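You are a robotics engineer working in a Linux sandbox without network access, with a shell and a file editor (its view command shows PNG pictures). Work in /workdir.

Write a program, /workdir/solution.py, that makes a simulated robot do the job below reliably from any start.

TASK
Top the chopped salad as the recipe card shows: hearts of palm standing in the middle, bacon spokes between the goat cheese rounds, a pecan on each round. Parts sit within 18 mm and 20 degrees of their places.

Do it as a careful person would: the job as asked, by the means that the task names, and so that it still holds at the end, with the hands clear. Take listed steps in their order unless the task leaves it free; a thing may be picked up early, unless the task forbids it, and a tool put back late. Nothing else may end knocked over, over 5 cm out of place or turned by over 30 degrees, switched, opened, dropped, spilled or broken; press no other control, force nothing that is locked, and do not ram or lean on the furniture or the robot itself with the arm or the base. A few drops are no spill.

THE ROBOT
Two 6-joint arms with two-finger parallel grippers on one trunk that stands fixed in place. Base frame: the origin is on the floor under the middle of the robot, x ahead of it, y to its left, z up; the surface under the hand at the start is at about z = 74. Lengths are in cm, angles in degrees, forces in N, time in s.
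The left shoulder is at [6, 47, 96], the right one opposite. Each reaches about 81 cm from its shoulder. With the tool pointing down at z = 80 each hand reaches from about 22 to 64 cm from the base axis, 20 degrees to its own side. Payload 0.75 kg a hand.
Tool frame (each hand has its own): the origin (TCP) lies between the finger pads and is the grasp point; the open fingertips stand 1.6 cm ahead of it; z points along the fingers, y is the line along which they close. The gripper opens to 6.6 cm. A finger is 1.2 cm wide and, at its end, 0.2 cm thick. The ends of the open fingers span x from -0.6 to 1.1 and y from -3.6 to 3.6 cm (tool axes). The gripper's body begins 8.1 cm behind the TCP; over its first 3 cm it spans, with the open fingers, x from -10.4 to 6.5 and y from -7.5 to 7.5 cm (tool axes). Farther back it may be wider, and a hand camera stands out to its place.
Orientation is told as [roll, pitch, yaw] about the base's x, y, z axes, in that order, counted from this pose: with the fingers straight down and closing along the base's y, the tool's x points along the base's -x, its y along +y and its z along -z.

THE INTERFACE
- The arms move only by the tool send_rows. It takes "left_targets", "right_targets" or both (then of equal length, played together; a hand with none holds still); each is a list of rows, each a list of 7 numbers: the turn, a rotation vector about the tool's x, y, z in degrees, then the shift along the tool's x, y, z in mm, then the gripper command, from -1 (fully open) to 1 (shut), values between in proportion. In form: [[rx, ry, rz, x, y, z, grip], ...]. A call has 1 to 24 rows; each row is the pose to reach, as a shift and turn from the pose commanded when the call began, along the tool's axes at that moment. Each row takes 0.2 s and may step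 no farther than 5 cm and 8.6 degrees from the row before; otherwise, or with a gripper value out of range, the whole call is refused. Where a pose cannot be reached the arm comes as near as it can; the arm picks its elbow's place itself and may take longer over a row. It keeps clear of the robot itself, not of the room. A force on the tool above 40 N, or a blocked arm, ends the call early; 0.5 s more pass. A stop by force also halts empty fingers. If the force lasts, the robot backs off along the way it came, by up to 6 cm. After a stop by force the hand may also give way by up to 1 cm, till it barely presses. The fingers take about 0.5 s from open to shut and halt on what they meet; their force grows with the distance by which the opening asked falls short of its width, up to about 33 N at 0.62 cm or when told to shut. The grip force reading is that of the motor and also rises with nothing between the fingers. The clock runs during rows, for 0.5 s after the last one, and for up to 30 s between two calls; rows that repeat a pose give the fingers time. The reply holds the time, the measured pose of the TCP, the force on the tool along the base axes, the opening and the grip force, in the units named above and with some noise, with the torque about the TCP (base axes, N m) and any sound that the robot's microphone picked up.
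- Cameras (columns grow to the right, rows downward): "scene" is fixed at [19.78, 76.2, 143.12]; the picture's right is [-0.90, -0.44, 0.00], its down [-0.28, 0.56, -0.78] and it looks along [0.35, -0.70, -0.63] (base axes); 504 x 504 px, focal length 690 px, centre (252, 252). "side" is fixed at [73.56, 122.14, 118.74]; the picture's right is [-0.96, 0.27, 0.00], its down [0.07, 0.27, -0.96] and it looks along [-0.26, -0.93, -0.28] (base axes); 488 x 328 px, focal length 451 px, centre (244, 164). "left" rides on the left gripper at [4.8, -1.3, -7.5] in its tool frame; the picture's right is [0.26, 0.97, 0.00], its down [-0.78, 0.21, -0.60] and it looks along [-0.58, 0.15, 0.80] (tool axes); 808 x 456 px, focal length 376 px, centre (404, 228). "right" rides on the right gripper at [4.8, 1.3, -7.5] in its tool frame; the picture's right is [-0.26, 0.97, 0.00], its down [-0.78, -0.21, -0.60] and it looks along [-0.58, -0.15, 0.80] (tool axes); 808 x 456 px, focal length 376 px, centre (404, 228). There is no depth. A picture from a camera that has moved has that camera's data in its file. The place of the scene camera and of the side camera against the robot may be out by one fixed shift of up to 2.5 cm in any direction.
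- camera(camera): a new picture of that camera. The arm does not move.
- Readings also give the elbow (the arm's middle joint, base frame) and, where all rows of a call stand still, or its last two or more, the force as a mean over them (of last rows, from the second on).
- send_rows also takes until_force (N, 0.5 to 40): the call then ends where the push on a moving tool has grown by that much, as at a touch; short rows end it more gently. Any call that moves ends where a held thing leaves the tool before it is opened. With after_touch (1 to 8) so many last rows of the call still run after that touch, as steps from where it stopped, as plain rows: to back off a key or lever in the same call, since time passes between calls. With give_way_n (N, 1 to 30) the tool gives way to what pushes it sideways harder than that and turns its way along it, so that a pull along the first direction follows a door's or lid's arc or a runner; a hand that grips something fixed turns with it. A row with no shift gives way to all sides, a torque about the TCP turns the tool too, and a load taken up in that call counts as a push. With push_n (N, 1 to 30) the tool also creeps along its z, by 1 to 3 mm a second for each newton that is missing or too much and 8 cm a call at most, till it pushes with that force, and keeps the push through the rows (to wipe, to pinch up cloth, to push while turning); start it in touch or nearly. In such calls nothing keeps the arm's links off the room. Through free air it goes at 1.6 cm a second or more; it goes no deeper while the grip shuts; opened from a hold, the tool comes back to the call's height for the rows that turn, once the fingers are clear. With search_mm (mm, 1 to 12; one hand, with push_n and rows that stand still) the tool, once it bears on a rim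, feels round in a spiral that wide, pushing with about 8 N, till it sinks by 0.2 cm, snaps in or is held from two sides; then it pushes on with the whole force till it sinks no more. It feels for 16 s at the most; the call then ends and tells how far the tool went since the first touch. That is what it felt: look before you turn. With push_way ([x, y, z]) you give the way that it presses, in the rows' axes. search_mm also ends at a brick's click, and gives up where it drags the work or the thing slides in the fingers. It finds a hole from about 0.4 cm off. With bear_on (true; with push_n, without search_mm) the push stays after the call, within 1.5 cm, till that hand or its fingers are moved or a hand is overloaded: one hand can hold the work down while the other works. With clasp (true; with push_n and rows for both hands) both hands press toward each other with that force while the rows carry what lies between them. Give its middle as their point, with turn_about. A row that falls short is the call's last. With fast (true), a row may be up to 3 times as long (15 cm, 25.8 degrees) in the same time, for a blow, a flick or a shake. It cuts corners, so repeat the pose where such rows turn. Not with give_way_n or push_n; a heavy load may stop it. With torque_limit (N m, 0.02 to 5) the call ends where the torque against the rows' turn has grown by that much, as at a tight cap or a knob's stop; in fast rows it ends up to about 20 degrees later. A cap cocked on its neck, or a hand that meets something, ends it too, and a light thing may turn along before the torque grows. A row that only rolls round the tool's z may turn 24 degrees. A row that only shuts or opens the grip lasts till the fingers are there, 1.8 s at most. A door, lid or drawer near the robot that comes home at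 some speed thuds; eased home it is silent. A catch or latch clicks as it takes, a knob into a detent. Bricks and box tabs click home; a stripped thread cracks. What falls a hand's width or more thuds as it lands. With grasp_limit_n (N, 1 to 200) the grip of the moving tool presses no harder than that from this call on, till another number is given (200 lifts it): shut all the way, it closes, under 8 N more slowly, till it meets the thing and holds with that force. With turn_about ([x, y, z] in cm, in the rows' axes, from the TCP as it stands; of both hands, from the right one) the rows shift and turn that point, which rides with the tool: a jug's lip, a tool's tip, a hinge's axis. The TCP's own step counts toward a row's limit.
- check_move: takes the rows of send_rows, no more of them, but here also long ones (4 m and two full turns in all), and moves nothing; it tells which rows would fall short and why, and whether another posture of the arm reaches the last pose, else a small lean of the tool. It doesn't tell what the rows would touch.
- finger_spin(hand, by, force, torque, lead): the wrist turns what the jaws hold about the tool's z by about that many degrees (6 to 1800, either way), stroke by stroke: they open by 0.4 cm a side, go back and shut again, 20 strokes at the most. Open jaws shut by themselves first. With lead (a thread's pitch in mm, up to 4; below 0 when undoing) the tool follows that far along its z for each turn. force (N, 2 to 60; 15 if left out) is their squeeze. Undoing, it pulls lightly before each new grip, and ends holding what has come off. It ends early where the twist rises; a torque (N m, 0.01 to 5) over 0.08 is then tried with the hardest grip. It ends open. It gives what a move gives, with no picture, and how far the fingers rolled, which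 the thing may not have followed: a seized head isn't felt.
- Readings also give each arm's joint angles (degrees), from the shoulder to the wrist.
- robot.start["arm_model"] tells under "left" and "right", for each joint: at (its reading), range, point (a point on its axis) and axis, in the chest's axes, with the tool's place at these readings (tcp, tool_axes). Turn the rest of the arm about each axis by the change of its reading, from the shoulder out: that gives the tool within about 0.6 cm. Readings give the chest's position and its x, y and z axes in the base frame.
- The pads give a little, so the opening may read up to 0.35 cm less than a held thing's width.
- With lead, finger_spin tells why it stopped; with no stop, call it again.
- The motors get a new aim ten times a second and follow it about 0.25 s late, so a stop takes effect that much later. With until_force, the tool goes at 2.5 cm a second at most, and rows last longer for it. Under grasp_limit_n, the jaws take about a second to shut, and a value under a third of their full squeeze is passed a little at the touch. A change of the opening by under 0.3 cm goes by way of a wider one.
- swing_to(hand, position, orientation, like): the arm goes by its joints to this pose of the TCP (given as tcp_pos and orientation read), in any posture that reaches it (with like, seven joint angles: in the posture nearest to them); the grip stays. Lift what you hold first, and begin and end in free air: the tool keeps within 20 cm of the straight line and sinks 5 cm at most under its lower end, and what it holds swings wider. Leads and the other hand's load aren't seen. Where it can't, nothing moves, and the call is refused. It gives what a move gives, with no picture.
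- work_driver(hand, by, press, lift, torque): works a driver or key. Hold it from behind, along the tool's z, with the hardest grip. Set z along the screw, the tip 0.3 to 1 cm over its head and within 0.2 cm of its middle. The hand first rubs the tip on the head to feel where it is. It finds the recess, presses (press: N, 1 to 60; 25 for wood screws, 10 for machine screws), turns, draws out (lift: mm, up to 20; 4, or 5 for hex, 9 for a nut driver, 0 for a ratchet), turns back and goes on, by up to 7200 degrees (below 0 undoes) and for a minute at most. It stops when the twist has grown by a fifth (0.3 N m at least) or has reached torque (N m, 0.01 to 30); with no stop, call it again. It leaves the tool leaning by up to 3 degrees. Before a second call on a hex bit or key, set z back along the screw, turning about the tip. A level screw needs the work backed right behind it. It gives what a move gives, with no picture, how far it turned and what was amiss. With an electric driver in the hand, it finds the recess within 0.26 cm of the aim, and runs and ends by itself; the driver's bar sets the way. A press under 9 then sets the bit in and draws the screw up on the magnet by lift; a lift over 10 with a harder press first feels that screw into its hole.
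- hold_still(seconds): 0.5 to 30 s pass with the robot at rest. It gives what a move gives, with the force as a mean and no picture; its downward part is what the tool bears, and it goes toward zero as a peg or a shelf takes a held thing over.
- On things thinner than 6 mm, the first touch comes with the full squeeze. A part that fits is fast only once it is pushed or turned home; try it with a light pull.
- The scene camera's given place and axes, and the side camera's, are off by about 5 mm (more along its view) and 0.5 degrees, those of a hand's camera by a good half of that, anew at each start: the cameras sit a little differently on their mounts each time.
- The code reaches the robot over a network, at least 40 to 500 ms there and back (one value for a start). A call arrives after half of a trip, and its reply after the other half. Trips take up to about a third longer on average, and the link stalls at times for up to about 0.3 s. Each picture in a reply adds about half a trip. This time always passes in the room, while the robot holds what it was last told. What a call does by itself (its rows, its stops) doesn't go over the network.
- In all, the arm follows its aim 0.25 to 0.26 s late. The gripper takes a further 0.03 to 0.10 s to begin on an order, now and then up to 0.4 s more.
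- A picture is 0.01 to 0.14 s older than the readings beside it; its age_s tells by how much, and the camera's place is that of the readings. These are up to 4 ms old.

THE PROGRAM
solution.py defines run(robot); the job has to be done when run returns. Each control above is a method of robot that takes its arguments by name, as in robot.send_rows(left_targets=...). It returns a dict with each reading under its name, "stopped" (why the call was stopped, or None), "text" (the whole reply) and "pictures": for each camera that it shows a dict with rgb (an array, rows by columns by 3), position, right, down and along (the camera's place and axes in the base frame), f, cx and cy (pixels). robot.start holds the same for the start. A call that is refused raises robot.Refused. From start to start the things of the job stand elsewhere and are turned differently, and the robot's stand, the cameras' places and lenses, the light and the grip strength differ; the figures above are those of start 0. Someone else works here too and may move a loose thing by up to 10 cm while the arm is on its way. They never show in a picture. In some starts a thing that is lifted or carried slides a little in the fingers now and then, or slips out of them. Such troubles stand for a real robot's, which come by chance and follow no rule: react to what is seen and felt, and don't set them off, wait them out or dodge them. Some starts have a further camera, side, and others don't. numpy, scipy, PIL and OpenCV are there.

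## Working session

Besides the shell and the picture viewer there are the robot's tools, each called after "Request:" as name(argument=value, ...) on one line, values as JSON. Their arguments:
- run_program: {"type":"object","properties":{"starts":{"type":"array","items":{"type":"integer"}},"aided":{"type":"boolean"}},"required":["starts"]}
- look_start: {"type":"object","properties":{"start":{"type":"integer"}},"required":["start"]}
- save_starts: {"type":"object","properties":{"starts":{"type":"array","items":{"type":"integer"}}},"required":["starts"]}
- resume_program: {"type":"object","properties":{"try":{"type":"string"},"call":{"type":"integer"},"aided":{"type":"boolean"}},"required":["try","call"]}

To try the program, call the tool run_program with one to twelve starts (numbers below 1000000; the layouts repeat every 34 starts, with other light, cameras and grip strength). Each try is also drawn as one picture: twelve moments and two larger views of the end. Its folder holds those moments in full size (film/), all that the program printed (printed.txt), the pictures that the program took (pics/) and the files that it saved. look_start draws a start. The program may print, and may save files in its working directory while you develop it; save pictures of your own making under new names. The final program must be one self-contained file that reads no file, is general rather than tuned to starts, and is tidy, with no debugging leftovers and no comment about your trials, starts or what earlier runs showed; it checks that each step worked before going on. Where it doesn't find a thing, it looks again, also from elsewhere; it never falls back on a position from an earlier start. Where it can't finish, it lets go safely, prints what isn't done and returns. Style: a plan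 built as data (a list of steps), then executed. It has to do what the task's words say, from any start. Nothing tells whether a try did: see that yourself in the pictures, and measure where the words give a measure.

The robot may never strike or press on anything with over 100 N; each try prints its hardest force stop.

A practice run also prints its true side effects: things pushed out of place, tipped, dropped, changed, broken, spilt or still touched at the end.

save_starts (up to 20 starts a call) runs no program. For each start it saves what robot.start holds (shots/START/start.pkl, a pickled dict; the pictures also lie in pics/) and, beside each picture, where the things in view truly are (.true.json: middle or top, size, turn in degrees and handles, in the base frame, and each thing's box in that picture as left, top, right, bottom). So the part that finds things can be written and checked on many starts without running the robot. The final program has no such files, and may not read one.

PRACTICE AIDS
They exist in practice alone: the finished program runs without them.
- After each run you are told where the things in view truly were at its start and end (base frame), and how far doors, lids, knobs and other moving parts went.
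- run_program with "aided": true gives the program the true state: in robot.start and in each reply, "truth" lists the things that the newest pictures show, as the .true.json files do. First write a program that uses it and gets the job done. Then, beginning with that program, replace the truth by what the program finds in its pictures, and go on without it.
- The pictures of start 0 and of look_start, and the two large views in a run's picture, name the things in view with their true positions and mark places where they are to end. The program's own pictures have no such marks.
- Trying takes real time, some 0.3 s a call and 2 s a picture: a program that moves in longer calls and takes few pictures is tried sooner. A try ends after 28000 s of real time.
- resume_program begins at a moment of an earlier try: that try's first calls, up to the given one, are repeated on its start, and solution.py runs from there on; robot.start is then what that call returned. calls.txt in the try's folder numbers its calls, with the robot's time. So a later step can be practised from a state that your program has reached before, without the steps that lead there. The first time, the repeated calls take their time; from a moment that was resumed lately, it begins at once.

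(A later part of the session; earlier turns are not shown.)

```bash
cd /workdir; cat src/30_find.py
```

```text
# ---------------------------------------------------------------- finding things

BOARD_HALF = np.array([11.5, 8.5, 0.5])
BOARD_TOP, RIM_FOOT, RIM_TOP, SALAD_TOP = 75.0, 75.2, 76.2, 76.8
PLATE_RADIUS, SALAD_RADIUS, BLUE_RADIUS = 13.5, 10.1, 13.0
WORK_AREA = ((49.5, 0), (29.5, 59))        # middle and half size of the table's free part

# The diced tomato as the card shows it, in the plate's frame: it tells how the plate is turned.
TOMATOES = np.array([[6.2, -6.3], [5.4, -2.6], [4.4, 1.9], [3.7, -1.9], [2.2, 2.4], [1.7, -2.0], [0, 8.8], [0.1, 3.4],
                     [-1.9, 2.9], [-2.3, 3.3], [-1.0, -8.4], [-4.1, 7.9], [-5.4, 7.9], [-5.5, 5.7], [-5.0, 4.3],
                     [-4.4, 1.4], [-6.2, 2.1], [-7.8, 2.8]])


def ramp(value, zero, one):
    return np.clip((value - zero) / (one - zero), 0, 1)


def is_brown(colour):
    return ramp(colour[..., 2], 0.12, 0.26)


def is_cream(colour):
    lime = colour[..., 1] - colour[..., 2]
    return ramp(lime, 0.02, 0.07) * ramp(lime, 0.32, 0.22) * ramp(colour[..., 2], 0.14, 0.07)


def is_white(colour):
    lime = colour[..., 1] - colour[..., 2]
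    return ramp(abs(lime), 0.17, 0.09) * ramp(colour[..., 2], 0.14, 0.07) * ramp(colour[..., 0], -1.0, -0.6)


def is_pale(colour):
    lime = colour[..., 1] - colour[..., 2]
    return ramp(abs(lime - 0.07), 0.27, 0.17) * ramp(colour[..., 2], 0.3, 0.2) * ramp(colour[..., 0], -1.4, -1.0)


def is_blue(colour):
    return ramp(colour[..., 1], -0.18, -0.32)


def contrast(first, second):
    return np.tanh(np.sqrt((first - second) ** 2 @ np.array([8, 50, 50], np.float32)))


@dataclass(eq=False)
class Kind:
    """A kind of part.  Its outline is that of a prism over a superellipse."""
    name: str
    size: tuple
    colour: object          # how much a colour looks like it
    squareness: float       # the superellipse's exponent
    thickness: float        # the prism's height
    sharpness: float        # how closely the prism follows the real outline
    doubt: float            # the outline match below which it isn't there

    def __post_init__(self):
        self.half, self.round = np.divide(self.size, 2), self.size[0] == self.size[1]
        circle = heading(np.linspace(0, 360, 721))
        curve = circle * self.half / norm(circle, self.squareness, axis=1, keepdims=True)
        arc = np.r_[0, np.cumsum(norm(np.diff(curve, axis=0), axis=1))]
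        count = 4 * round(arc[-1] / 1.7)
        rim = curve[np.searchsorted(arc, np.linspace(0, arc[-1], 2 * count, endpoint=False))]
        along = unit(np.roll(rim[::2], -1, axis=0) - rim[::2])
        outward, up, spacing = np.cross(along, UP), np.tile(UP, (count, 1)), arc[-1] / count
        levels = int(0.8 * self.thickness / spacing)
        edges = [(rim[1::2] + up * z * self.thickness / 2, along, outward, up * z, np.full(count, spacing)) for z in (1, -1)]
        edges += [(rim[::2] + up * self.thickness * ((i + 0.5) / levels - 0.5), up, outward, np.roll(outward, 1, axis=0),
                   np.full(count, self.thickness / levels)) for i in range(levels)]
        self.edge, self.tangent, self.face, self.other_face, self.length = map(np.concatenate, zip(*edges))
        self.crease = self.round & (self.other_face[:, 2] != 0)
        self.hull = np.concatenate([rim[::2] + UP * self.half[2], rim[::2] - UP * self.half[2]])

    def depth(self, axes):
        """How far the lowest point lies below the centre."""
        return (axes[..., 2, :] @ self.hull.T).max(axis=-1)

    def evidence(self, inside, outside):
        """How well two colours fit the inside and the outside of this kind's outline."""
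        own, foreign, step = self.colour(inside), 1 - self.colour(outside), contrast(inside, outside)
        if self.colour is is_brown:
            return own * foreign * (0.6 + 0.4 * step)
        return 0.3 * own * foreign + 0.7 * step * is_pale(inside) * (0.7 + 0.3 * own)

    def match(self, centres, axes, views, margin=0.0):
        """For each pose, the share of its outline that the views confirm."""
        confirmed, seen, whole = np.zeros((3, len(centres)))
        for view in views:
            eye = apply(axes.transpose(0, 2, 1), view.place - centres)
            front, other_front = (eye @ face.T > (self.edge * face).sum(axis=1) for face in (self.face, self.other_face))
            pose, edge = np.nonzero((front != other_front) | (front & self.crease))
            normal = np.cross(self.tangent[edge], unit(eye[pose] - self.edge[edge]))
            weight = norm(normal, axis=1) * self.length[edge] * 20 / norm(eye[pose], axis=1)
            normal = unit(normal) * np.sign((normal * (self.face + self.other_face)[edge]).sum(axis=1, keepdims=True))
            points = centres[pose] + apply(axes[pose], self.edge[edge])
            step = apply(axes[pose], normal) * max(margin, self.sharpness)
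            colours, clear = view.colours(np.array([points - step, points + step]))
            shown = weight * clear.all(axis=0)
            confirmed += np.bincount(pose, shown * self.evidence(*colours), len(centres))
            seen += np.bincount(pose, shown, len(centres))
            whole += np.bincount(pose, weight, len(centres))
        hidden = 0.1 * (whole - seen)
        return (confirmed + self.doubt * hidden) / (np.maximum(seen, 0.45 * whole / max(len(views), 1)) + hidden + 1e-6)


PALM = Kind("heart of palm", (2.4, 2.4, 2.6), is_cream, squareness=2, thickness=2.6, sharpness=0.14, doubt=0.42)
CHEESE = Kind("goat cheese round", (3.8, 3.8, 1.6), is_white, squareness=2, thickness=1.6, sharpness=0.15, doubt=0.42)
BACON = Kind("bacon strip", (6.2, 2.1, 1.0), is_brown, squareness=12, thickness=0.2, sharpness=0.25, doubt=0.58)
PECAN = Kind("pecan", (3.6, 2.1, 0.9), is_brown, squareness=2.6, thickness=0.4, sharpness=0.15, doubt=0.62)
KINDS = (PALM, CHEESE, BACON, PECAN)
EACH = 3                    # parts of each kind
PLACE_TOLERANCE, TURN_TOLERANCE = 1.8, 20.0


@dataclass(eq=False)
class Part:
    """A part's pose: x along it, z up; a bacon strip has its fat edge at +y."""
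    kind: Kind
    centre: np.ndarray
    axes: np.ndarray
    quality: float = 0.0
    studied: bool = False   # whether it was looked at closely from three sides

    @property
    def tilt(self):
        return float(angle_between(self.axes[:, 2], UP))

    @property
    def merit(self):
        return (self.quality - self.kind.doubt) * self.kind.half[0]

    @property
    def hull(self):
        return self.centre + self.kind.hull @ self.axes.T

    @property
    def clear(self):
        return self.quality > self.kind.doubt + 0.12

    def becomes(self, other):
        self.centre, self.axes, self.quality, self.studied = other.centre, other.axes, other.quality, other.studied

    def covers(self, point):
        return (abs((point - self.centre) @ self.axes) < self.kind.half + [0.5, 0.5, 0.3]).all()

    def rests_on(self, other):
        return self.centre[2] > other.centre[2] + 0.8 and other.covers(np.r_[self.centre[:2], other.centre[2]])

    def sits_at(self, place, share):
        """Whether it is at a place, to within this share of the tolerances."""
        askew = wrap(bearing(self.axes[:, 0]) - bearing(place.axes[:, 0]), 360 if self.kind is BACON else 180)
        turned = max(self.tilt - 3, 0 if self.kind.round else abs(askew))
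        return norm(self.centre - place.centre) < share * PLACE_TOLERANCE and turned < share * TURN_TOLERANCE

    def overlaps(self, other):
        stacked = {self.kind, other.kind} == {CHEESE, PECAN}
        return not stacked and (self.covers(other.centre) or other.covers(self.centre))


def optimise(score, spread, rounds, count=96):
    """Cross-entropy search around zero.  score takes the trials and how coarsely to judge them."""
    rng, mean, spread = np.random.default_rng(0), np.zeros(len(spread)), np.array(spread, float)
    for _ in range(rounds):
        trials = mean + rng.normal(size=(count, len(mean))) * spread
        best = trials[np.argsort(-score(trials, min(1.2 * spread[:2].mean(), 0.45)))[:count // 8]]
        mean, spread = best.mean(axis=0), 0.65 * best.std(axis=0) + 0.35 * spread
    return mean


def refine(part, views, spread, rounds, ground=None, frame=np.eye(3)):
    """Shift and turn a part along and about frame's axes till its outline fits best.

    It keeps to the ground, given as a low and a high relief, or else near to where it was thought to be.
    """
    def posed(changes):
        return part.centre + changes[..., :3] @ frame.T, turn(changes[..., 3:] @ frame.T) @ part.axes

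    def score(changes, margin):
        centres, axes = posed(changes)
        if ground is None:
            penalty = 0.01 * norm(changes / np.maximum(spread, 1e-6), axis=1)
        else:
            hulls = centres[:, None] + part.kind.hull @ axes.swapaxes(1, 2)
            over_low, over_high = ((hulls[..., 2] - relief.at(hulls)).min(axis=1) for relief in ground)
            penalty = 0.1 * np.clip(np.maximum(-over_low, over_high) - 0.25, 0, 1.5)
        return part.kind.match(centres, axes, views, margin) - penalty

    change = optimise(score, spread, rounds)
    return Part(part.kind, *posed(change), score(change[None], 0.0)[0], part.studied)


def propped(part, ground):
    """Whether something under a part is high enough to hold it aslant."""
    heights, (low, high) = part.hull[:, 2], (relief.at(part.hull) for relief in ground)
    return ((high > low[np.argmin(heights)] + 0.3) & (abs(heights - high) < 0.5)).any()


def fit_part(kind, centre, views, relief):
    """The pose near centre that the views confirm best: level if possible, else leaning or on its side."""
    ground = relief.widened(-0.4), relief.widened(0.4)

    def best(parts):
        return max(parts, key=lambda part: part.quality)

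    def settled(stances):
        coarse = best(refine(Part(kind, centre, axes), views, [0.7, 0.7, 0.5, 0, 0, 18], 4, ground) for axes in stances)
        return refine(coarse, views, [0.25, 0.25, 0.25, 0, 0, 8], 6, ground)

    spins = turn(UP * np.array([[0], [45], [90], [135]]))
    part = settled(spins[:1] if kind.round else spins)
    if kind is PALM or part.quality < kind.doubt + 0.15:
        toppled = settled(spins @ turn([90, 0, 0]))
        if toppled.quality > part.quality + (0 if kind is PALM else 0.1):
            part = toppled
    if len(views) > 1 and part.quality > 0.7 * kind.doubt:
        tilts = turn(heading(np.arange(0, 360, 90.0) + bearing(part.axes[:, 0])) * 28)
        leaning = best(refine(Part(kind, part.centre, tilt @ part.axes), views, [0.25] * 3 + [10, 10, 6], 3, ground) for tilt in tilts)
        leaning = refine(leaning, views, [0.15] * 3 + [8, 8, 4], 7, ground)
        needed = 0.02 if kind is not PALM and propped(leaning, ground) else 0.15
        if leaning.quality > part.quality + needed and angle_between(leaning.axes[:, 2], part.axes[:, 2]) > 9:
            part = leaning
    if part.axes[2, 2] < 0:
        part.axes = part.axes * [1, -1, -1]
    if kind is not PALM and part.tilt > 45:
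        part.quality -= 0.12
    if kind is BACON and fat_side(part, views) < 0:
        part.axes = part.axes * [-1, -1, 1]
    return part


def fat_side(part, views):
    """Positive if a bacon strip is paler along its +y edge."""
    lines = part.centre + flat_grid((0, 0), (2.4, 0.8), 0.2, 0.0)[:, [0, 1, -2, -1]] @ part.axes.T
    total = 0.0
    for view in views:
        colours, clear = view.colours(lines)
        paleness = (colours @ [0.3, 1, -1]) * (is_brown(colours) > 0.3)
        total += (paleness @ [-1, -1, 1, 1])[clear.all(axis=1)].sum() / norm(view.place - part.centre)
    return total


def showing(views, point, count=5):
    """The nearest views that show a point."""
    return sorted((view for view in views if view.colours(point)[1] and view.depth(point) < 48),
                  key=lambda view: norm(view.place - point))[:count]


def likely_spots(kind, views, grid):
    """Points of a grid of centres where the views show a blob of this kind, the best first."""
    ring = heading(np.arange(0, 360, 45.0))[:, :2]
    total, weights = np.zeros(grid.shape[:2]), np.zeros(grid.shape[:2])
    for view in views:
        shown = view.colours(grid)[1] & (norm(grid - view.place, axis=-1) < 48)
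        centres, around = grid[shown][:, None], ring @ view.axes[:, :2].T
        inner, _ = view.colours(centres + around * 0.5 * kind.half[1])
        outer, clear = view.colours(centres + around * (kind.half[1] + 0.9))
        weight = clear * ramp(norm(centres - view.place, axis=2), 55, 20)
        total[shown] += (kind.evidence(inner, outer) * kind.colour(inner) * weight).mean(axis=1)
        weights[shown] += weight.mean(axis=1)
    score = blur(total / (weights + 0.3), 1.0)
    peaks = (score >= cv2.dilate(score, np.ones((7, 7)))) & (score > 0.22)
    return grid[peaks][np.argsort(-score[peaks])]


def overhead(views, grid, layer):
    """The mean of layer(colours) over the views that show each point of a level grid."""
    total, weights = 0.0, 0.0
    for view in views:
        colours, clear = view.colours(grid)
        weight = ~dilate(~clear, 5) * ramp(norm(grid - view.place, axis=-1), 62, 25)
        total, weights = total + layer(colours) * weight, weights + weight
    return total / (weights + 0.05)


def best_spot(image, kernel):
    response = cv2.filter2D(image.astype(np.float32), -1, np.float32(kernel / kernel.sum()), borderType=cv2.BORDER_CONSTANT)
    spot = np.unravel_index(np.argmax(response), response.shape)
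    return response[spot], spot


def find_plate(views):
    """The middle of the salad's top and the plate's axes, or None."""
    middle, half = WORK_AREA
    for spacing in (0.5, 0.1):
        grid = flat_grid(middle, half, spacing, RIM_TOP)
        radius = norm(flat_grid((0, 0), 14.5, spacing, 0.0), axis=-1)
        share, spot = best_spot(overhead(views, grid, is_blue), np.exp(-((radius - BLUE_RADIUS) / 0.45) ** 2))
        middle, half = grid[spot][:2], 15.5
    red = blur(overhead(views, flat_grid(middle, 11, 0.1, SALAD_TOP), is_brown), 1.5)
    specks = blur(np.maximum(red - cv2.morphologyEx(red, cv2.MORPH_OPEN, np.ones((11, 11))), 0), 2.5)
    yaws = np.arange(0, 360, 1.0)
    spots = (turn(UP * yaws[:, None])[:, :2, :2] @ TOMATOES.T).transpose(0, 2, 1)
    fit = np.sqrt(sample(specks, spots[..., ::-1] / 0.1 + 110)).mean(axis=1)
    yaw = yaws[np.argmax(fit)]
    if share < 0.2 or fit.max() < 1.15 * fit[abs(wrap(yaws - yaw)) > 15].max():
        return None
    return np.r_[middle, SALAD_TOP], turn(UP * yaw)


def find_boards(views):
    """The corners of the two prep boards, one on each side, from their edges."""
    def steepness(colours):
        return sum(contrast(np.roll(colours, 1, axis), np.roll(colours, -1, axis)) for axis in (0, 1))

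    grid = flat_grid(*WORK_AREA, 0.25, BOARD_TOP - 0.1)
    edges = np.minimum(overhead(views, grid, steepness), 0.7)
    edges, window, boards = edges - blur(edges, 3), flat_grid((0, 0), 14.5, 0.25, 0.0), []
    for side in (1, -1):
        fits = []
        for yaw in np.arange(0, 180, 2.0):
            outline = (abs(window @ turn(UP * yaw)) - BOARD_HALF)[..., :2].max(axis=-1)
            fits.append((*best_spot(edges * (grid[..., 1] * side > -2), np.exp(-(outline / 0.3) ** 2)), yaw))
        _, spot, yaw = max(fits)
        boards.append(grid[spot] * [1, 1, 0] + UP * (BOARD_TOP - BOARD_HALF[2])
                      + np.array(list(product((-1, 1), repeat=3))) * BOARD_HALF @ turn(UP * yaw).T)
    return boards


class Relief:
    """A height map of the table, the plate and the bodies that lie about."""
    SPACING, MIDDLE, HALF = 0.2, (50, 0), (45, 75)
    GRID = flat_grid(MIDDLE, HALF, SPACING, 0.0)

    def __init__(self, plate, hulls):
        self.heights = np.full(self.GRID.shape[:2], TABLE, np.float32)
        for hull in sorted(hulls, key=lambda hull: hull[:, 2].max()):
            outline = cv2.convexHull(np.round(self.pixels(hull) * 16).astype(np.int32))
            cv2.fillConvexPoly(self.heights, outline, float(hull[:, 2].max()), shift=4)
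        radius = np.hypot(self.GRID[..., 0] - plate[0], self.GRID[..., 1] - plate[1])
        dish = np.interp(radius, [SALAD_RADIUS, PLATE_RADIUS], [RIM_FOOT, RIM_TOP], left=SALAD_TOP, right=TABLE)
        self.heights = np.maximum(self.heights, dish.astype(np.float32))

    def pixels(self, points):
        return (points[..., :2] - self.MIDDLE + self.HALF)[..., ::-1] / self.SPACING

    def widened(self, margin):
        size, wider = 2 * round(abs(margin) / self.SPACING) + 1, copy(self)
        disc = cv2.getStructuringElement(cv2.MORPH_ELLIPSE, (size, size))
        wider.heights = (cv2.dilate if margin > 0 else cv2.erode)(self.heights, disc)
        return wider

    def at(self, points):
        column, row = np.moveaxis(np.round(self.pixels(points)).astype(int), -1, 0)
        return self.heights[row.clip(0, self.heights.shape[0] - 1), column.clip(0, self.heights.shape[1] - 1)]


class Scene:
    """What the pictures have shown of the plate, the boards and the parts."""

    def __init__(self, middle, axes):
        self.middle, self.axes, self.boards, self.parts = middle, axes, [], []

    def of(self, kind):
        return [part for part in self.parts if part.kind is kind]

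    def lacks(self, kind):
        return len(self.of(kind)) < EACH

    def has_room(self, new):
        return self.lacks(new.kind) and not any(new.overlaps(part) for part in self.parts)

    def on_plate(self, part):
        return norm((part.centre - self.middle)[:2]) < PLATE_RADIUS

    def relief(self, *without):
        return Relief(self.middle, self.boards + [part.hull for part in self.parts if part not in without])

    def lies_plainly(self, part):
        """Whether a part lies level on the table or a board, with no edge under or right beside it."""
        level = abs(wrap(part.tilt, 90)) < 9 and np.ptp(self.relief(part).widened(0.4).at(part.hull)) < 0.3
        return level and not self.on_plate(part)

    def plate_has_moved(self, views):
        rim = heading(np.arange(0, 360, 3.0))[:, None] * (BLUE_RADIUS + np.array([[-0.4], [0], [0.4]]))
        blue = []
        for view in views:
            colours, clear = view.colours(self.middle + rim + UP * (RIM_TOP - SALAD_TOP))
            lit = clear & ((colours[..., 0] > -1.1) | (is_blue(colours) > 0.5))
            blue += list(is_blue(colours).max(axis=1)[lit.all(axis=1)])
        return len(blue) > 15 and np.mean(blue) < 0.4

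    def unblocked(self, views, centre, *without):
        """The views, less what the parts that stand higher than centre cover in them."""
        hulls = [part.hull for part in self.parts if part not in without and norm(part.centre - centre) < 9]
        return [view.hiding([hull for hull in hulls if hull[:, 2].max() > centre[2] + 0.3]) for view in views]

    def fit(self, kind, centre, views, *without):
        """The part of this kind near centre; its merit tells whether it is there at all."""
        above = [part for part in self.parts if part.centre[2] > centre[2] + 0.9]
        return fit_part(kind, centre, self.unblocked(showing(views, centre), centre, *without), self.relief(*without, *above))

    def candidates(self, kinds, views, fits=(), area=WORK_AREA, tries=7):
        """The given fits and new ones to what the views show besides the known parts, the best first."""
        grid, fits, kept = flat_grid(*area, 0.4, 0.0), list(fits), []
        grid[..., 2] = np.maximum(self.relief().at(grid), (TABLE + BOARD_TOP) / 2)

        def explained(kind, spot):
            return any(part.kind.colour is kind.colour and part.covers(np.r_[spot[:2], part.centre[2]])
                       for part in self.parts + [fit for fit in fits if fit.quality > 0.85])

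        for kind in kinds:
            spots = (spot for spot in likely_spots(kind, views, grid + UP * kind.half[2])
                     if (abs(spot[:2] - WORK_AREA[0]) < WORK_AREA[1]).all() and showing(views, spot) and not explained(kind, spot))
            for spot in islice(spots, tries):
                fits.append(self.fit(kind, spot, views))
        for fit in sorted(fits, key=lambda part: -part.merit):
            if not any(fit.overlaps(part) for part in kept):
                kept.append(fit)
        return kept
```

```bash
cd /workdir; cat dev/tr.py; ls runs/019_start39 | head; grep -v "^ *$" runs/019_start39/printed.txt | head -70 | cut -c1-200
```

```text
import sys,re
# compact digest of a trace: only what is out of the ordinary
lim=45
for name in sys.argv[1:]:
    L=open('/workdir/runs/%s/trace.txt'%name).read().split('\n'); print('==',name); shown=0; pick=''
    for n,l in enumerate(L):
        odd=any(w in l for w in ('SURVEY','  ->','False','confirm None','WAY','END','Error','Trace','File','MOVED','cands')) or ('!call' in l and "'s line" not in l)
        if l.strip()=='0.0 SURVEY': continue
        for tag,t in (('short',0.45),('err',0.7),('turn',12)):
            m=re.search(tag+r' \[(.*?)\]',l)
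            if m and max(abs(float(x)) for x in m.group(1).split())>t: odd=True
        if 'PICK' in l: pick=l
        if 'REVIEW' in l: pick=l
        if odd:
            def sq(l): return re.sub(r'(\d+\.\d)\d',r'\1',re.sub(r' +',' ',l).replace('[ ','[').replace(' ]',']')).strip()
            if pick and 'END' not in l: print(sq(pick)[:120]); pick=''
            print('   ',sq(l if 'END' in l else l[6:])[:135]); shown+=1
            if shown>lim: print('...',L[-2]); break
calls.txt
film
film.png
log.pkl
pics
printed.txt
solution.py
trace.txt
The salad is topped.
```

```bash
cd /workdir; head -60 runs/019_start39/trace.txt | sed -E 's/ +/ /g' | cut -c1-210
```

```text
 0.0 SURVEY
 87.3 cal 0.054 [ 0.88 -0.06 -0.16 -4.27 -1.95 8.26 -0.1 -0.03 0.11 0.03 -0.11 0.23] [-1.28 -0.19 0.18 1.51 1.06 6.02 -0.28 0.19 0.12 -0.1 -0. 0.05]
 130.0 study h[64.46 31.85 75.4 ] t0 y-15 q0.51 -> h[64.48 31.84 75.41] t0 y-35 q0.67 TRUE[63.9 32.6 75.3] t0 y-59
 145.5 study h[30.91 56.53 74.92] t89 y88 q0.32 -> h[30.91 56.75 75. ] t89 y90 q0.30 TRUE[57.6 36.5 75.3] t0 y-80
 160.3 study h[38.81 35.2 75.9 ] t89 y83 q0.30 -> h[39. 36.17 75.98] t89 y0 q0.27 TRUE[34.9 21.8 76.3] t0 y-144
 296.4 study h[58.19 35.86 75.44] t0 y-26 q0.49 -> h[58.23 35.81 75.32] t0 y-17 q0.47 TRUE[57.6 36.5 75.3] t0 y-80
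 311.9 study h[24.09 55.8 75.01] t89 y88 q0.35 -> h[26.3 56.31 75.07] t0 y-28 q0.26 TRUE[34.9 21.8 76.3] t0 y-144
 325.2 study h[30.9 56.56 74.86] t89 y87 q0.30 -> h[30.9 56.83 75.04] t89 y89 q0.26 TRUE[57.6 36.5 75.3] t0 y-80
 427.5 cands h[24.14 55.71 75.1 ] t89 y88 q0.34 ; h[36.78 56.53 74.93] t89 y89 q0.27
 456.9 study h[24.14 55.71 75.1 ] t89 y88 q0.34 -> h[26.56 56.6 74.97] t89 y14 q0.28 TRUE[34.9 21.8 76.3] t0 y-144
 470.7 study h[36.78 56.53 74.93] t89 y89 q0.27 -> h[37.4 56.73 75.15] t89 y87 q0.28 TRUE[57.6 36.5 75.3] t0 y-80
 484.3 study h[30.94 56.56 74.92] t89 y87 q0.27 -> h[30.23 56.82 75.15] t89 y88 q0.26 TRUE[57.6 36.5 75.3] t0 y-80
 592.7 cands h[24.19 55.73 75.04] t89 y91 q0.34 ; h[53.03 33.73 75.98] t89 y-15 q0.33
 620.9 study h[24.19 55.73 75.04] t89 y91 q0.34 -> h[23.89 56.07 75.05] t89 y88 q0.27 TRUE[34.9 21.8 76.3] t0 y-144
 635.9 study h[53.03 33.73 75.98] t89 y-15 q0.33 -> h[53.14 33.23 75.94] t89 y78 q0.31 TRUE[57.6 36.5 75.3] t0 y-80
 650.9 study h[37.45 56.47 74.97] t89 y90 q0.28 -> h[37.43 56.71 75.1 ] t89 y86 q0.28 TRUE[57.6 36.5 75.3] t0 y-80
 758.9 cands h[53.17 33.83 75.95] t89 y-6 q0.35 ; h[24.14 55.7 75.14] t89 y91 q0.33
 787.4 study h[53.17 33.83 75.95] t89 y-6 q0.35 -> h[53.1 33.18 75.96] t89 y77 q0.26 TRUE[57.6 36.5 75.3] t0 y-80
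 802.8 study h[24.14 55.7 75.14] t89 y91 q0.33 -> h[26.6 56.61 75.01] t89 y14 q0.27 TRUE[34.9 21.8 76.3] t0 y-144
 816.7 study h[37.47 56.52 74.96] t89 y89 q0.27 -> h[37.36 56.68 75.02] t89 y87 q0.30 TRUE[57.6 36.5 75.3] t0 y-80
 918.5 cands h[35.37 21.38 76.44] t0 y-26 q0.51 ; h[24.12 55.67 75.15] t89 y91 q0.34
 946.2 study h[35.37 21.38 76.44] t0 y-26 q0.51 -> h[35.44 21.36 76.4 ] t0 y-41 q0.52 TRUE[34.9 21.8 76.3] t0 y-144
 946.2 plate [58.4 -5.1 76.8] -2 
 g[49.49 31.37 75.89] t0 y-30 q0.84
 g[47.09 17.15 75.89] t0 y-36 q0.84
 g[48.32 24.25 75.98] t0 y-34 q0.83
 h[64.48 31.84 75.41] t0 y-35 q0.67
 b[ 63.87 -24.08 74.43] t0 y66 q0.99
 b[ 54.91 -53.06 74.47] t0 y30 q0.90
 b[37.23 0.56 74.35] t0 y-11 q0.89
 p[ 42.11 -23.46 75.27] t41 y92 q0.99
 p[ 43.53 -33.17 75.43] t0 y102 q0.99
 p[ 41.52 -42.35 75.4 ] t0 y1 q0.97
 h[58.23 35.81 75.32] t0 y-17 q0.47
 h[35.44 21.36 76.4 ] t0 y-41 q0.52
 946.2 PICK call 410 left cost 3.8 h[58.23 35.81 75.32] t0 y-17 q0.47 => h[33. 9. 75.3] t0 y0 q0.00
 953.4 confirm h[58.35 35.78 75.24] t0 y-15 q0.56 TRUE[57.6 36.5 75.3] t0 y-80
 959.2 ease [58.35 35.78 74.54] lean0 slack 5.9 short [0.08 0. 0.05] calls 3 aim-pose [ 0.16 0.21 -0.32] sup 2.1
 963.6 grip calls 2 slid [ 0.04 -0.03 -0.11] sup 2.8 g 10.2
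 963.6 picked True w 2.33
 969.4 hold w 2.33 shift [-0.19 0.22 0.05] turn [-0. -0. -2.1]
 975.8 ease [33.07 9.28 74.75] lean0 slack 12.7 short [ 0.1 -0.1 0.05] calls 3 aim-pose [-0.29 0.15 -0.49] sup 2.4
 981.8 confirm h[32.89 9.48 75.25] t0 y-1 q0.53 TRUE[32.5 10. 75.3] t0 y-82
 981.8 placed True h[32.89 9.48 75.25] t0 y-1 q0.53 err [-0.11 0.48 -0.05] TRUE[32.5 10. 75.3] t0 y-82
 981.8 PICK call 427 right cost 1.3 h[32.89 9.48 75.25] t0 y-1 q0.53 => h[60.5 -5.17 78.1 ] t0 y-1 q0.00
 995.4 confirm h[32.85 9.43 75.17] t0 y-4 q0.82 TRUE[32.5 10. 75.3] t0 y-82
1002.7 ease [32.88 9.86 74.61] lean37 slack 6.8 short [ 0.02 -0.08 -0.02] calls 4 aim-pose [0.58 0.67 0.37] sup 0.6
1006.9 grip calls 2 slid [-0.01 0.12 0. ] sup 1.0 g 10.3
1006.9 picked True w 2.31
1012.6 hold w 2.31 shift [ 0.01 -0.05 0.08] turn [ 0. -0. -2.27]
1023.8 ease [60.75 -4.88 77.71] lean37 slack 2.7 short [-0.07 0.1 0.07] calls 7 aim-pose [0.35 0.01 0.22] sup -1.1
1032.3 confirm h[60.51 -5.22 78.09] t0 y0 q0.63 TRUE[60.3 -4.5 78.1] t0 y-127
1032.3 placed True h[60.51 -5.22 78.09] t0 y0 q0.63 err [ 0.01 -0.04 -0.01] TRUE[60.3 -4.5 78.1] t0 y-127
1032.3 PICK call 451 left cost 2.0 h[35.44 21.36 76.4 ] t0 y-41 q0.52 => h[57.41 -3.25 78.1 ] t0 y117 q0.00
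1045.8 confirm h[35.43 21.34 76.38] t0 y-38 q0.64 TRUE[34.9 21.8 76.3] t0 y-144
1054.5 ease [35.63 21.8 75.88] lean45 slack 11.5 short [ 0.02 -0.06 0.01] calls 5 aim-pose [-0.11 0.22 -0.31] sup 1.9
1058.7 grip calls 2 slid [-0. 0.03 -0.03] sup 3.7 g 9.4
1058.7 picked True w 2.34
1068.2 hold w 2.33 shift [ 0.06 0.03 -0.06] turn [-0. 0. 1.21]
1073.7 ease [57.79 -3.69 77.7 ] lean45 slack 1.1 short [-0.07 0.01 -0.01] calls 3 aim-pose [0.13 0.08 0.29] sup 0.6
```

```bash
cd /workdir; cat dev/load.py; cat dev/trace.py | head -120; ls runs/019_start39/pics | head -30
```

```text
import pickle,glob,os,sys,time,types,json
import numpy as np, cv2
np.set_printoptions(precision=2, suppress=True, linewidth=200)
def lib():
    m=types.ModuleType('sol'); sys.modules['sol']=m
    for f in sorted(glob.glob('/workdir/src/*.py')):
        exec(compile(open(f).read(),f,'exec'),m.__dict__)
    return m
S=lib()
class Fake:
    def __init__(s,start): s.start=start
class Run:
    def __init__(s,name,recal=False):
        s.path=p='/workdir/runs/'+name; s.d=d=pickle.load(open(p+'/log.pkl','rb'))
        s.arms={k:S.Arm(Fake(d['start']),k) for k in('left','right')}
        s.files=[f for f in sorted(glob.glob(p+'/pics/*.png'),key=lambda f:int(os.path.basename(f).split('_')[0])) if not os.path.basename(f).startswith('000_')]
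        s.n=len(d['views']); s.cache={}; s.events=d['events']
        if 'errors' in d:
            for a,e in zip(s.arms.values(),d['errors']): a.errors=e
        first=[e['view'] for e in s.events if e['tag']=='scene']
        s.survey=[s[i] for i in range(min(20,s.n))]
        if recal: print(S.calibrate(list(s.arms.values()),s.survey))
        for a in s.arms.values(): S.balance(a,s.survey)
    def __getitem__(s,i):
        if i not in s.cache:
            e=s.d['views'][i]; a=s.arms[e['cam']]; a.reply={**a.reply,**e['read']}
            assert e['cam'] in s.files[i]
            v=S.View(a,{**e['pic'],'rgb':cv2.imread(s.files[i])[:,:,::-1].copy()}); v.truth=e.get('truth'); v.call=e['call']; v.index=i; s.cache[i]=v
        return s.cache[i]
    def at(s,call): return [i for i,e in enumerate(s.d['views']) if e['call']>=call][0]
    def part(s,d): return S.Part({k.name:k for k in S.KINDS}[d[0]],d[1],d[2],d[3])
    def scene(s,view=0):
        e=[e for e in s.events if e['tag']=='scene']; e=([x for x in e if x['view']<=view] or e[:1])[-1]
        sc=S.Scene(*e['plate']); sc.boards=e['boards']; sc.parts=[s.part(p) for p in e['parts']]; return sc
def outline(kind,c,R,v):
    eye=R.T@(v.place-c); f=[face@eye>(kind.edge*face).sum(1) for face in(kind.face,kind.other_face)]
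    return c+kind.edge[f[0]!=f[1]]@R.T
def draw(v,c,parts=(),px=30,half=4,cls=None):
    p=v.project(c); sc=v.focal/v.depth(c); n=int(2*half*px); k=px/sc
    src=v.rgb[:,:,::-1]
    if cls:
        col=np.log(v.masked[...,:3].astype(np.float32)+10)@S.OPPONENTS-v.arm.marble
        src=np.dstack([(cls(col)*255).astype(np.uint8)]*3)
    im=cv2.warpAffine(src,np.array([[k,0,n/2-k*p[0]],[0,k,n/2-k*p[1]]]),(n,n),flags=cv2.INTER_CUBIC)
    for part,col in zip(parts,[(255,0,0),(0,0,255),(0,255,255),(255,0,255)]*5):
        if part is None: continue
        for q in (v.project(outline(part.kind,part.centre,part.axes,v))-p)*k+n/2: cv2.circle(im,tuple(int(round(z)) for z in q),1,col,-1)
    return im
def sheet(ims,cols,name):
    ims=list(ims); ims+=[ims[0]*0]*(-len(ims)%cols)
    cv2.imwrite(name,np.vstack([np.hstack(ims[i:i+cols]) for i in range(0,len(ims),cols)]))
def P(p): return 'None' if p is None else '%s%s t%d y%d q%.2f' % (p.kind.name[0], p.centre, p.tilt, S.bearing(p.axes[:, 0]), p.quality)


# ==== development tracing (not part of the final program)
import pickle as _pk, time as _tm
np.set_printoptions(precision=2, suppress=True, linewidth=200)
_LOG = dict(views=[], events=[]); _F = open('trace.txt', 'w'); _ST = dict(clock=0, truth={}, n=0, off=np.zeros(3))
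def _say(*a):
    print('%6.1f' % _ST['clock'], *a, file=_F, flush=True)
def _p(p):
    return 'None' if p is None else '%s%s t%d y%d q%.2f' % (p.kind.name[0], p.centre, p.tilt, bearing(p.axes[:, 0]), p.quality)
def _tr(p):
    T = [t for t in _ST.get('last') or [] if t['name'][0] == {'p': 'c'}.get(p.kind.name[0], p.kind.name[0]) and t['size'][0] < 7]
    if not T: return ''
    t = min(T, key=lambda t: norm(t['centre'] - p.centre)); return ' TRUE%s t%d y%d' % (np.array(t['centre']), t['tilt'], t['yaw'])
class _Rec:
    def __init__(s, robot): s.r = robot; s.start = robot.start; s.Refused = robot.Refused; s.last = robot.start
    def send_rows(s, **k):
        r = s.last = s.r.send_rows(**k); _ST['clock'] = r['clock']; _ST['n'] += 1
        if r.get('truth'): _ST['last'] = r['truth']
        _LOG.setdefault('calls', []).append((_ST['n'], {'rows': k} | {n: v for n, v in r.items() if n not in ('truth', 'text', 'pictures')}))
        side = 'left' if 'left_targets' in k else 'right'
        extra = [l for l in r['text'].split('\n') if any(w in l.lower() for w in ('sound', 'short', 'heard', 'left the', 'out of reach', 'would meet'))]
        if r['stopped'] or extra: _say('   !call', _ST['n'], str(r['stopped']).replace('the force on the tool changed by as much as was asked; the commanded pose now lies on the row', '')[:110], r[side + '_contact_force'], 'w', r[side + '_width'], [e[:110] for e in extra])
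        return r
    def camera(s, camera):
        r = s.r.camera(camera=camera); _ST['n'] += 1
        if r.get('truth'): _ST['last'] = r['truth']
        _LOG['views'].append(dict(cam=camera, call=_ST['n'], pic={k: v for k, v in r['pictures'][camera].items() if k != 'rgb'}, truth=r.get('truth'),
                                  read={n: v for n, v in s.last.items() if n not in ('truth', 'text', 'pictures')}))
        return r
def _wrap(cls, name, before=None, after=None):
    f = cls[name] if isinstance(cls, dict) else getattr(cls, name)
    def g(*a, **k):
        if before: before(*a, **k)
        r = f(*a, **k)
        if after: after(r, *a, **k)
        return r
    if isinstance(cls, dict): cls[name] = g
    else: setattr(cls, name, staticmethod(g) if isinstance(cls.__dict__[name], staticmethod) else g)
def _ev(tag, **k): _LOG['events'].append(dict(tag=tag, view=len(_LOG['views']) - 1, **k))
def _d(p): return p and (p.kind.name, p.centre.copy(), p.axes.copy(), p.quality)
def _lean(ax): return 'lean%d' % angle_between(ax[:, 2], -UP)
_wrap(globals(), 'calibrate', after=lambda r, arms, v: (_say('cal', round(r, 3), *[a.errors for a in arms]), _LOG.update(errors=[a.errors for a in arms])))
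_wrap(Cook, 'survey', lambda c: _say('SURVEY'), lambda r, c: (_say('plate', c.scene.middle, round(bearing(c.scene.axes[:, 0])), '\n' + '\n'.join('       ' + _p(p) for p in c.scene.parts)),
      _ev('scene', plate=(c.scene.middle, c.scene.axes), boards=c.scene.boards, parts=[_d(p) for p in c.scene.parts])))
_wrap(Cook, 'adopt', lambda c, cand, looks: (_ST.update(known=list(c.scene.parts)), _say('  cands', ' ; '.join(_p(p) for p in cand[:2])) if len(c.scene.parts) > 10 and len(cand) > 1 else 0))
_wrap(Cook, 'study', after=lambda r, c, p, v: (_say('  study', _p(p), '->', _p(r), _tr(r)), _ev('study', prior=_d(p), part=_d(r))))
def _new(c): return [p for p in c.scene.parts if p not in _ST['before']]
_wrap(Cook, 'find_again', lambda c, p: (_ST.update(before=list(c.scene.parts)), _say('AGAIN call', _ST['n'], _p(p))),
      lambda r, c, p: (_say('  ->', *[_p(q) + _tr(q) for q in _new(c)[:2]]), _ev('again', parts=[_d(q) for q in _new(c)])))
_wrap(Cook, 'review', lambda c: _say('REVIEW'), lambda r, c: (_say(' ; '.join(_p(p) for p in c.scene.parts if norm(p.centre - c.scene.middle) < 14)), _ev('review', parts=[_d(p) for p in c.scene.parts])))
_wrap(Cook, 'pick', lambda c, k: _say('PICK call', _ST['n'], k.arm.side, 'cost %.1f' % k.cost, _p(k.part), '=>', _p(k.goal)), lambda r, c, k: _say('  picked', r, 'w', k.arm.width))
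_wrap(Cook, 'confirm', after=lambda r, c, p, v: (_say('  confirm', _p(r), _tr(p)), _ev('confirm', prior=_d(p), part=_d(r), parts=[_d(q) for q in c.scene.parts])))
_wrap(Cook, 'place', after=lambda r, c, k: (_say('  placed', r, _p(k.part), 'err', k.part.centre - k.goal.centre, _tr(k.part)), _ev('placed', part=_d(k.part))))
_wrap(Cook, 'hold_seen', after=lambda r, kind, h, v: (_say('  hold', 'unseen' if r is h else '', 'w', v.width, 'shift', (h.tips[0] @ h.axes[0] - r.tips[0] @ r.axes[0]), 'turn', rotvec_of(r.axes[0].T @ h.axes[0])),
      _ev('hold', kind=kind.name, nominal=(h.tips, h.axes, h.widths), seen=(r.tips, r.axes, r.widths))))
_wrap(Cook, 'set_down', after=lambda r, *a: r or _say('SET DOWN False'))
_wrap(Arm, 'take_hold', lambda a: _ST.update(p0=a.pose[0], n1=_ST['n']), lambda r, a: _say('  grip calls', _ST['n'] - _ST['n1'], 'slid', a.pose[0] - _ST['p0'], 'sup %.1f' % a.support, 'g', a.reply[a.side + '_finger_force']))
_wrap(Cook, 'way_out', lambda *a: _say('WAY OUT'))
_wrap(Cook, 'go', after=lambda r, a, pose: r or _say('GO False', pose[0], _lean(pose[1])))
_wrap(Scene, 'plate_has_moved', after=lambda r, s, v: r and _say('PLATE MOVED?', len(v), 'call', _ST['n']))
_wrap(Arm, 'ease_to', lambda a, *x, **k: _ST.update(n0=_ST['n']), lambda r, a, tip, ax, *x, **k: _say('  ease', tip, _lean(ax), 'slack %.1f' % a.slack(tip, ax), 'short', tip - a.pose[0], 'calls', _ST['n'] - _ST['n0'], 'aim-pose', a.aimed[0] - a.pose[0], 'sup %.1f' % a.support))
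_run = run
def run(robot):
    import traceback
    try: _run(_Rec(robot))
    except Exception: traceback.print_exc(file=_F); traceback.print_exc()
    _say('END cpu %.0f pictures %d calls %d' % (_tm.process_time(), len(_LOG['views']), _ST['n']))
    _pk.dump(dict(start=robot.start, **_LOG), open('log.pkl', 'wb'))
000_left.json
000_left.png
000_right.json
000_right.png
000_scene.json
000_scene.png
000_side.json
000_side.png
005_left.json
005_left.png
008_left.json
008_left.png
010_left.json
010_left.png
013_left.json
013_left.png
015_left.json
015_left.png
018_left.json
018_left.png
020_left.json
020_left.png
023_left.json
023_left.png
025_left.json
025_left.png
028_left.json
028_left.png
035_right.json
035_right.png
```

```bash
cd /workdir; cat src/10_arm.py
```

```text
"""Top the chopped salad as the recipe card shows.

Both hand cameras survey the table.  The same pictures calibrate the arms against the
marble's veins and locate the plate and the parts.  The recipe is a list of steps; each is
carried out by planned picks and places, and is checked in new pictures.
Lengths are in cm, angles in degrees, all in the base frame unless told otherwise.
"""
from copy import copy
from dataclasses import dataclass
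from itertools import combinations, islice, product

import cv2
import numpy as np
from numpy.linalg import norm
from scipy.optimize import least_squares, linear_sum_assignment
from scipy.spatial.transform import Rotation

# ---------------------------------------------------------------- geometry

TABLE = 74.0
UP = np.array([0.0, 0.0, 1.0])
DOWN = np.diag([-1.0, 1.0, -1.0])      # tool axes with the fingers straight down
TIP = np.array([0.38, 0.0, 1.6])       # the point between the fingertips, tool frame
TIP_CORNER = np.array([0.87, 3.35, 1.6])
FULL_OPENING = 6.6
TOUCH, JAM, SQUEEZE = 4.5, 18.0, 12.0  # forces in N
STIFFNESS = 8.0                        # N for each cm by which the aim lies below what the hand rests on
TRUNK = 16.0                           # the wrist has to stay ahead of this x


def unit(v):
    return v / np.maximum(norm(v, axis=-1, keepdims=True), 1e-9)


def wrap(angle, period=360.0):
    return (angle + period / 2) % period - period / 2


def heading(angle):
    a = np.radians(angle)
    return np.stack([np.cos(a), np.sin(a), 0 * a], axis=-1)


def bearing(v):
    return np.degrees(np.arctan2(v[..., 1], v[..., 0]))


def angle_between(a, b):
    return np.degrees(np.arccos(np.clip((unit(a) * unit(b)).sum(-1), -1, 1)))


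def turn(rotvec):
    v = np.asarray(rotvec, float)
    return Rotation.from_rotvec(v.reshape(-1, 3), degrees=True).as_matrix().reshape(*v.shape, 3)


def rotvec_of(axes):
    return Rotation.from_matrix(axes).as_rotvec(degrees=True)


def apply(axes, v):
    return (axes @ np.asarray(v, float)[..., None])[..., 0]


def swing(a, b):
    """The shortest turn that takes direction a to direction b."""
    return turn(unit(np.cross(a, b)) * angle_between(a, b)[..., None])


def unlikeness(axes, others):
    """About the square of the angle between two sets of axes, in radians."""
    return 3 - (axes * others).sum(axis=(-2, -1))


def tool_axes(yaw, pitch=0.0, roll=0.0):
    """Tool axes whose closing line lies across yaw and is inclined by roll."""
    angles = np.stack(np.broadcast_arrays(yaw, roll, pitch), axis=-1)
    axes = Rotation.from_euler("ZXY", angles.reshape(-1, 3), degrees=True).as_matrix()
    return axes.reshape(*angles.shape, 3) @ DOWN


def leaning_axes(lean, yaw):
    """Tool axes turned by yaw, then leant so that the fingers point along lean."""
    return turn([lean[1], -lean[0], 0]) @ turn(UP * yaw) @ DOWN


# ---------------------------------------------------------------- arms

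class Trouble(Exception):
    """Something that keeps a step from being finished."""


class Slip(Exception):
    """A held part has left the fingers."""


class Arm:
    """One arm.  Poses are true poses of the point between the fingertips and the tool's axes."""

    def __init__(self, robot, side):
        self.robot, self.side, self.reply = robot, side, robot.start
        self.sign = 1 if side == "left" else -1
        model, chest = robot.start["arm_model"][side], np.array(robot.start["chest position"])
        points, tcp = np.array(model["point"]) + chest, np.array(model["tcp"]) + chest
        self.shoulder = points[1]
        self.upper, self.fore = norm(points[3] - points[1]), norm(points[5] - points[3])
        self.hand = norm(tcp - points[5])
        self.lowest = np.arcsin((points[3] - points[1])[2] / self.upper) - np.radians(model["range"][1][1] - model["at"][1])
        axes, picture = Rotation.from_matrix(np.transpose(model["tool_axes"])).as_matrix(), robot.start["pictures"][side]
        self.mount_place = axes.T @ (picture["position"] - tcp)
        self.mount_axes = axes.T @ camera_axes(picture)
        self.errors = np.zeros(12)         # six joint offsets, the camera's turn and its shift
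        self.marble = np.array([5.2, 0.11, 0.07], np.float32)
        self.aim = (tcp, DOWN)             # the commanded TCP pose, as the motors count it
        self.opening = FULL_OPENING
        self.load = 0.0                    # the width of the part in the fingers
        self.setbacks = []                 # poses at which a pick or a release went wrong

    def linkage(self, tcp, axes):
        """Axis and pivot of each of the six joints at a TCP pose."""
        wrist = tcp - self.hand * axes[..., 2]
        span = norm(wrist - self.shoulder, axis=-1, keepdims=True)
        out = (wrist - self.shoulder) / span
        across = unit(np.cross(UP, out))
        along = (self.upper ** 2 - self.fore ** 2 + span ** 2) / (2 * span)
        elbow = self.shoulder + along * out + np.sqrt(np.maximum(self.upper ** 2 - along ** 2, 0)) * np.cross(out, across)
        forearm = unit(wrist - elbow)
        hinge = unit(np.cross(forearm, axes[..., 2]))
        return [(UP, self.shoulder), (across, self.shoulder), (across, elbow),
                (forearm, wrist), (hinge, wrist), (axes[..., 2], wrist)]

    def with_offsets(self, tcp, axes, offsets):
        for (axis, pivot), offset in zip(self.linkage(tcp, axes)[::-1], offsets[::-1]):
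            change = turn(axis * offset)
            tcp, axes = pivot + apply(change, tcp - pivot), change @ axes
        return tcp, axes

    def true_camera(self, tcp, axes, errors):
        tcp, axes = self.with_offsets(tcp, axes, errors[:6])
        return tcp + apply(axes, self.mount_place + errors[9:]), axes @ turn(errors[6:9]) @ self.mount_axes

    def leeway(self, wrist):
        """How much farther the wrist could stretch, given how low the upper arm can go."""
        level, height = norm((wrist - self.shoulder)[..., :2], axis=-1), (wrist - self.shoulder)[..., 2]
        slope = np.maximum(np.arctan2(height, level), self.lowest)
        return self.fore - 0.6 - np.hypot(level - self.upper * np.cos(slope), height - self.upper * np.sin(slope))

    def slack(self, tip, axes):
        """The wrist's leeway at a pose; negative where the pose is out of bounds."""
        tcp = tip - apply(axes, TIP)
        _, (across, _), _, (forearm, wrist), (hinge, _), _ = self.linkage(tcp, axes)
        bend = angle_between(forearm, axes[..., 2])
        fit = (angle_between(hinge, axes[..., 1]) < 163) & (angle_between(hinge, across) < 75)
        fit &= (bend > 15) & (bend < 118) & (norm((wrist - self.shoulder)[..., :2], axis=-1) > 17) & (wrist[..., 0] > TRUNK)
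        return np.where(fit, self.leeway(wrist), -99.0)

    def reading(self):
        angles = Rotation.from_euler("xyz", self.reply[self.side + "_orientation"], degrees=True)
        return np.array(self.reply[self.side + "_tcp_pos"], float), angles.as_matrix() @ DOWN

    def true_pose(self, tcp, axes):
        tcp, axes = self.with_offsets(tcp, axes, self.errors[:6])
        return tcp + axes @ TIP, axes

    @property
    def pose(self):
        return self.true_pose(*self.reading())

    @property
    def aimed(self):
        return self.true_pose(*self.aim)

    @property
    def width(self):
        return self.reply[self.side + "_width"]

    @property
    def support(self):
        """The upward force on the hand, from its share across the arm: along it, the reading is mostly friction."""
        out = unit(self.reading()[0] - self.shoulder)
        across = UP - out * out[2]
        return across @ self.reply[self.side + "_contact_force"] / across[2]

    def coordinates(self, tip, axes):
        """Place, lean and yaw, the yaw counted so that paths avoid the wrist's end stops."""
        lean = swing(-UP, axes[:, 2])
        tilt = rotvec_of(lean)
        outward = bearing(tip - (self.hand + TIP[2]) * axes[:, 2] - self.shoulder)
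        return np.r_[tip, -tilt[1], tilt[0], outward + wrap(bearing(-(lean.T @ axes)[:, 0]) - outward)]

    def motor_pose(self, coordinates):
        """The TCP pose to command, leant outward as far as the arm's length calls for."""
        tip, lean, yaw = coordinates[:3], coordinates[3:5].copy(), coordinates[5]
        for _ in range(40):
            axes = leaning_axes(lean, yaw)
            wrist = tip - axes @ TIP - self.hand * axes[:, 2]
            excess = -self.leeway(wrist) - 0.3
            if excess < 0.01:
                break
            lean += unit((wrist - self.shoulder)[:2]) * min(2.5 * excess, 4.0)
        return self.with_offsets(tip - axes @ TIP, axes, -self.errors[:6])

    def path(self, poses, step):
        """Motor poses through the given poses, close enough together to serve as rows."""
        rows, here = [self.aim], self.coordinates(*self.aimed)
        for pose in poses:
            there = self.coordinates(*pose)
            change = there - here
            count = int(max(norm(change[:3]) / step, (norm(change[3:5]) + abs(change[5])) / 7.5)) + 1
            for count in range(count, count + 30):
                leg = [self.motor_pose(here + change * (i + 1) / count) for i in range(count)]
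                if all(norm(b[0] - a[0]) < 4.8 and norm(rotvec_of(a[1].T @ b[1])) < 8.3
                       for a, b in zip([rows[-1]] + leg, leg)):
                    break
            rows, here = rows + leg, there
        return rows[1:]

    def send(self, poses, openings, **options):
        """Play motor poses as rows.  Returns False if the robot did not play them to the end."""
        for first in range(0, len(poses), 20):
            chunk, (tcp, axes) = poses[first:first + 20], self.aim
            rows = [[*rotvec_of(axes.T @ a), *(axes.T @ (p - tcp) * 10), 1 - 2 * opening / FULL_OPENING]
                    for (p, a), opening in zip(chunk, openings[first:])]
            self.reply = self.robot.send_rows(**{self.side + "_targets": np.array(rows).tolist()}, **options)
            self.opening = openings[first + len(chunk) - 1]
            played = not self.reply["stopped"] and norm(self.reading()[0] - chunk[-1][0]) < 3.5
            self.aim = chunk[-1] if played else self.reading()
            if self.width < self.load - 0.5 and not self.take_hold():
                raise Slip
            if not played:
                return False
        if norm(self.reading()[0] - self.aim[0]) > 1.5:     # more than the joints give: the robot has shifted its aim
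            self.aim = self.reading()[0], self.aim[1]
        return True

    def move(self, *poses, opening=None, step=3.5, hold=1, **options):
        rows = self.path(poses, step)
        rows += [rows[-1]] * hold
        opening = self.opening if opening is None else float(np.clip(opening, 0, FULL_OPENING))
        return self.send(rows, [opening] * len(rows), **options)

    def ease_to(self, tip, axes, back, opening=None):
        """Come to a pose from tip + back, making up for how the soft joints trail their aim.

        The last part of the way is felt, and it ends where the hand comes to bear on something.
        """
        self.move((self.aimed[0] + tip + back - self.pose[0], axes), opening=opening, step=2.0)
        stops = 0
        for stage in [unit(back) * 0.7] + [0.0] * 5:
            if norm(tip - self.pose[0]) < 0.15 or self.support > TOUCH or stops > 1:
                break
            played = self.move((self.aimed[0] + tip + stage - self.pose[0], axes), step=0.5, until_force=JAM)
            stops = 0 if played else stops + 1

    def rise(self, height):
        """Go straight up.  On any other line the soft joints would first slide the hand sideways."""
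        tip, axes = self.aimed
        self.move((tip + height * UP, axes), step=1.2, hold=0)

    def grip(self, opening, **options):
        """Move the fingers, after easing off whatever the hand bears on so that they don't drag it."""
        self.load = 0.0
        if self.support > 0.6 * TOUCH:
            self.send([(self.aim[0] + UP * min(self.support / STIFFNESS, 2.0), self.aim[1])], [self.opening])
        self.send([self.aim] * 3, [opening] * 3, **options)

    def take_hold(self):
        """Shut the fingers till they stand still.  Returns whether there is something between them."""
        for _ in range(4):
            before = self.width
            self.grip(0.0, grasp_limit_n=SQUEEZE)
            if self.width > before - 0.08:
                break
        self.load = self.width if self.width > 0.5 else 0.0
        return self.load > 0

    def look(self):
        return View(self, self.robot.camera(camera=self.side)["pictures"][self.side])
```

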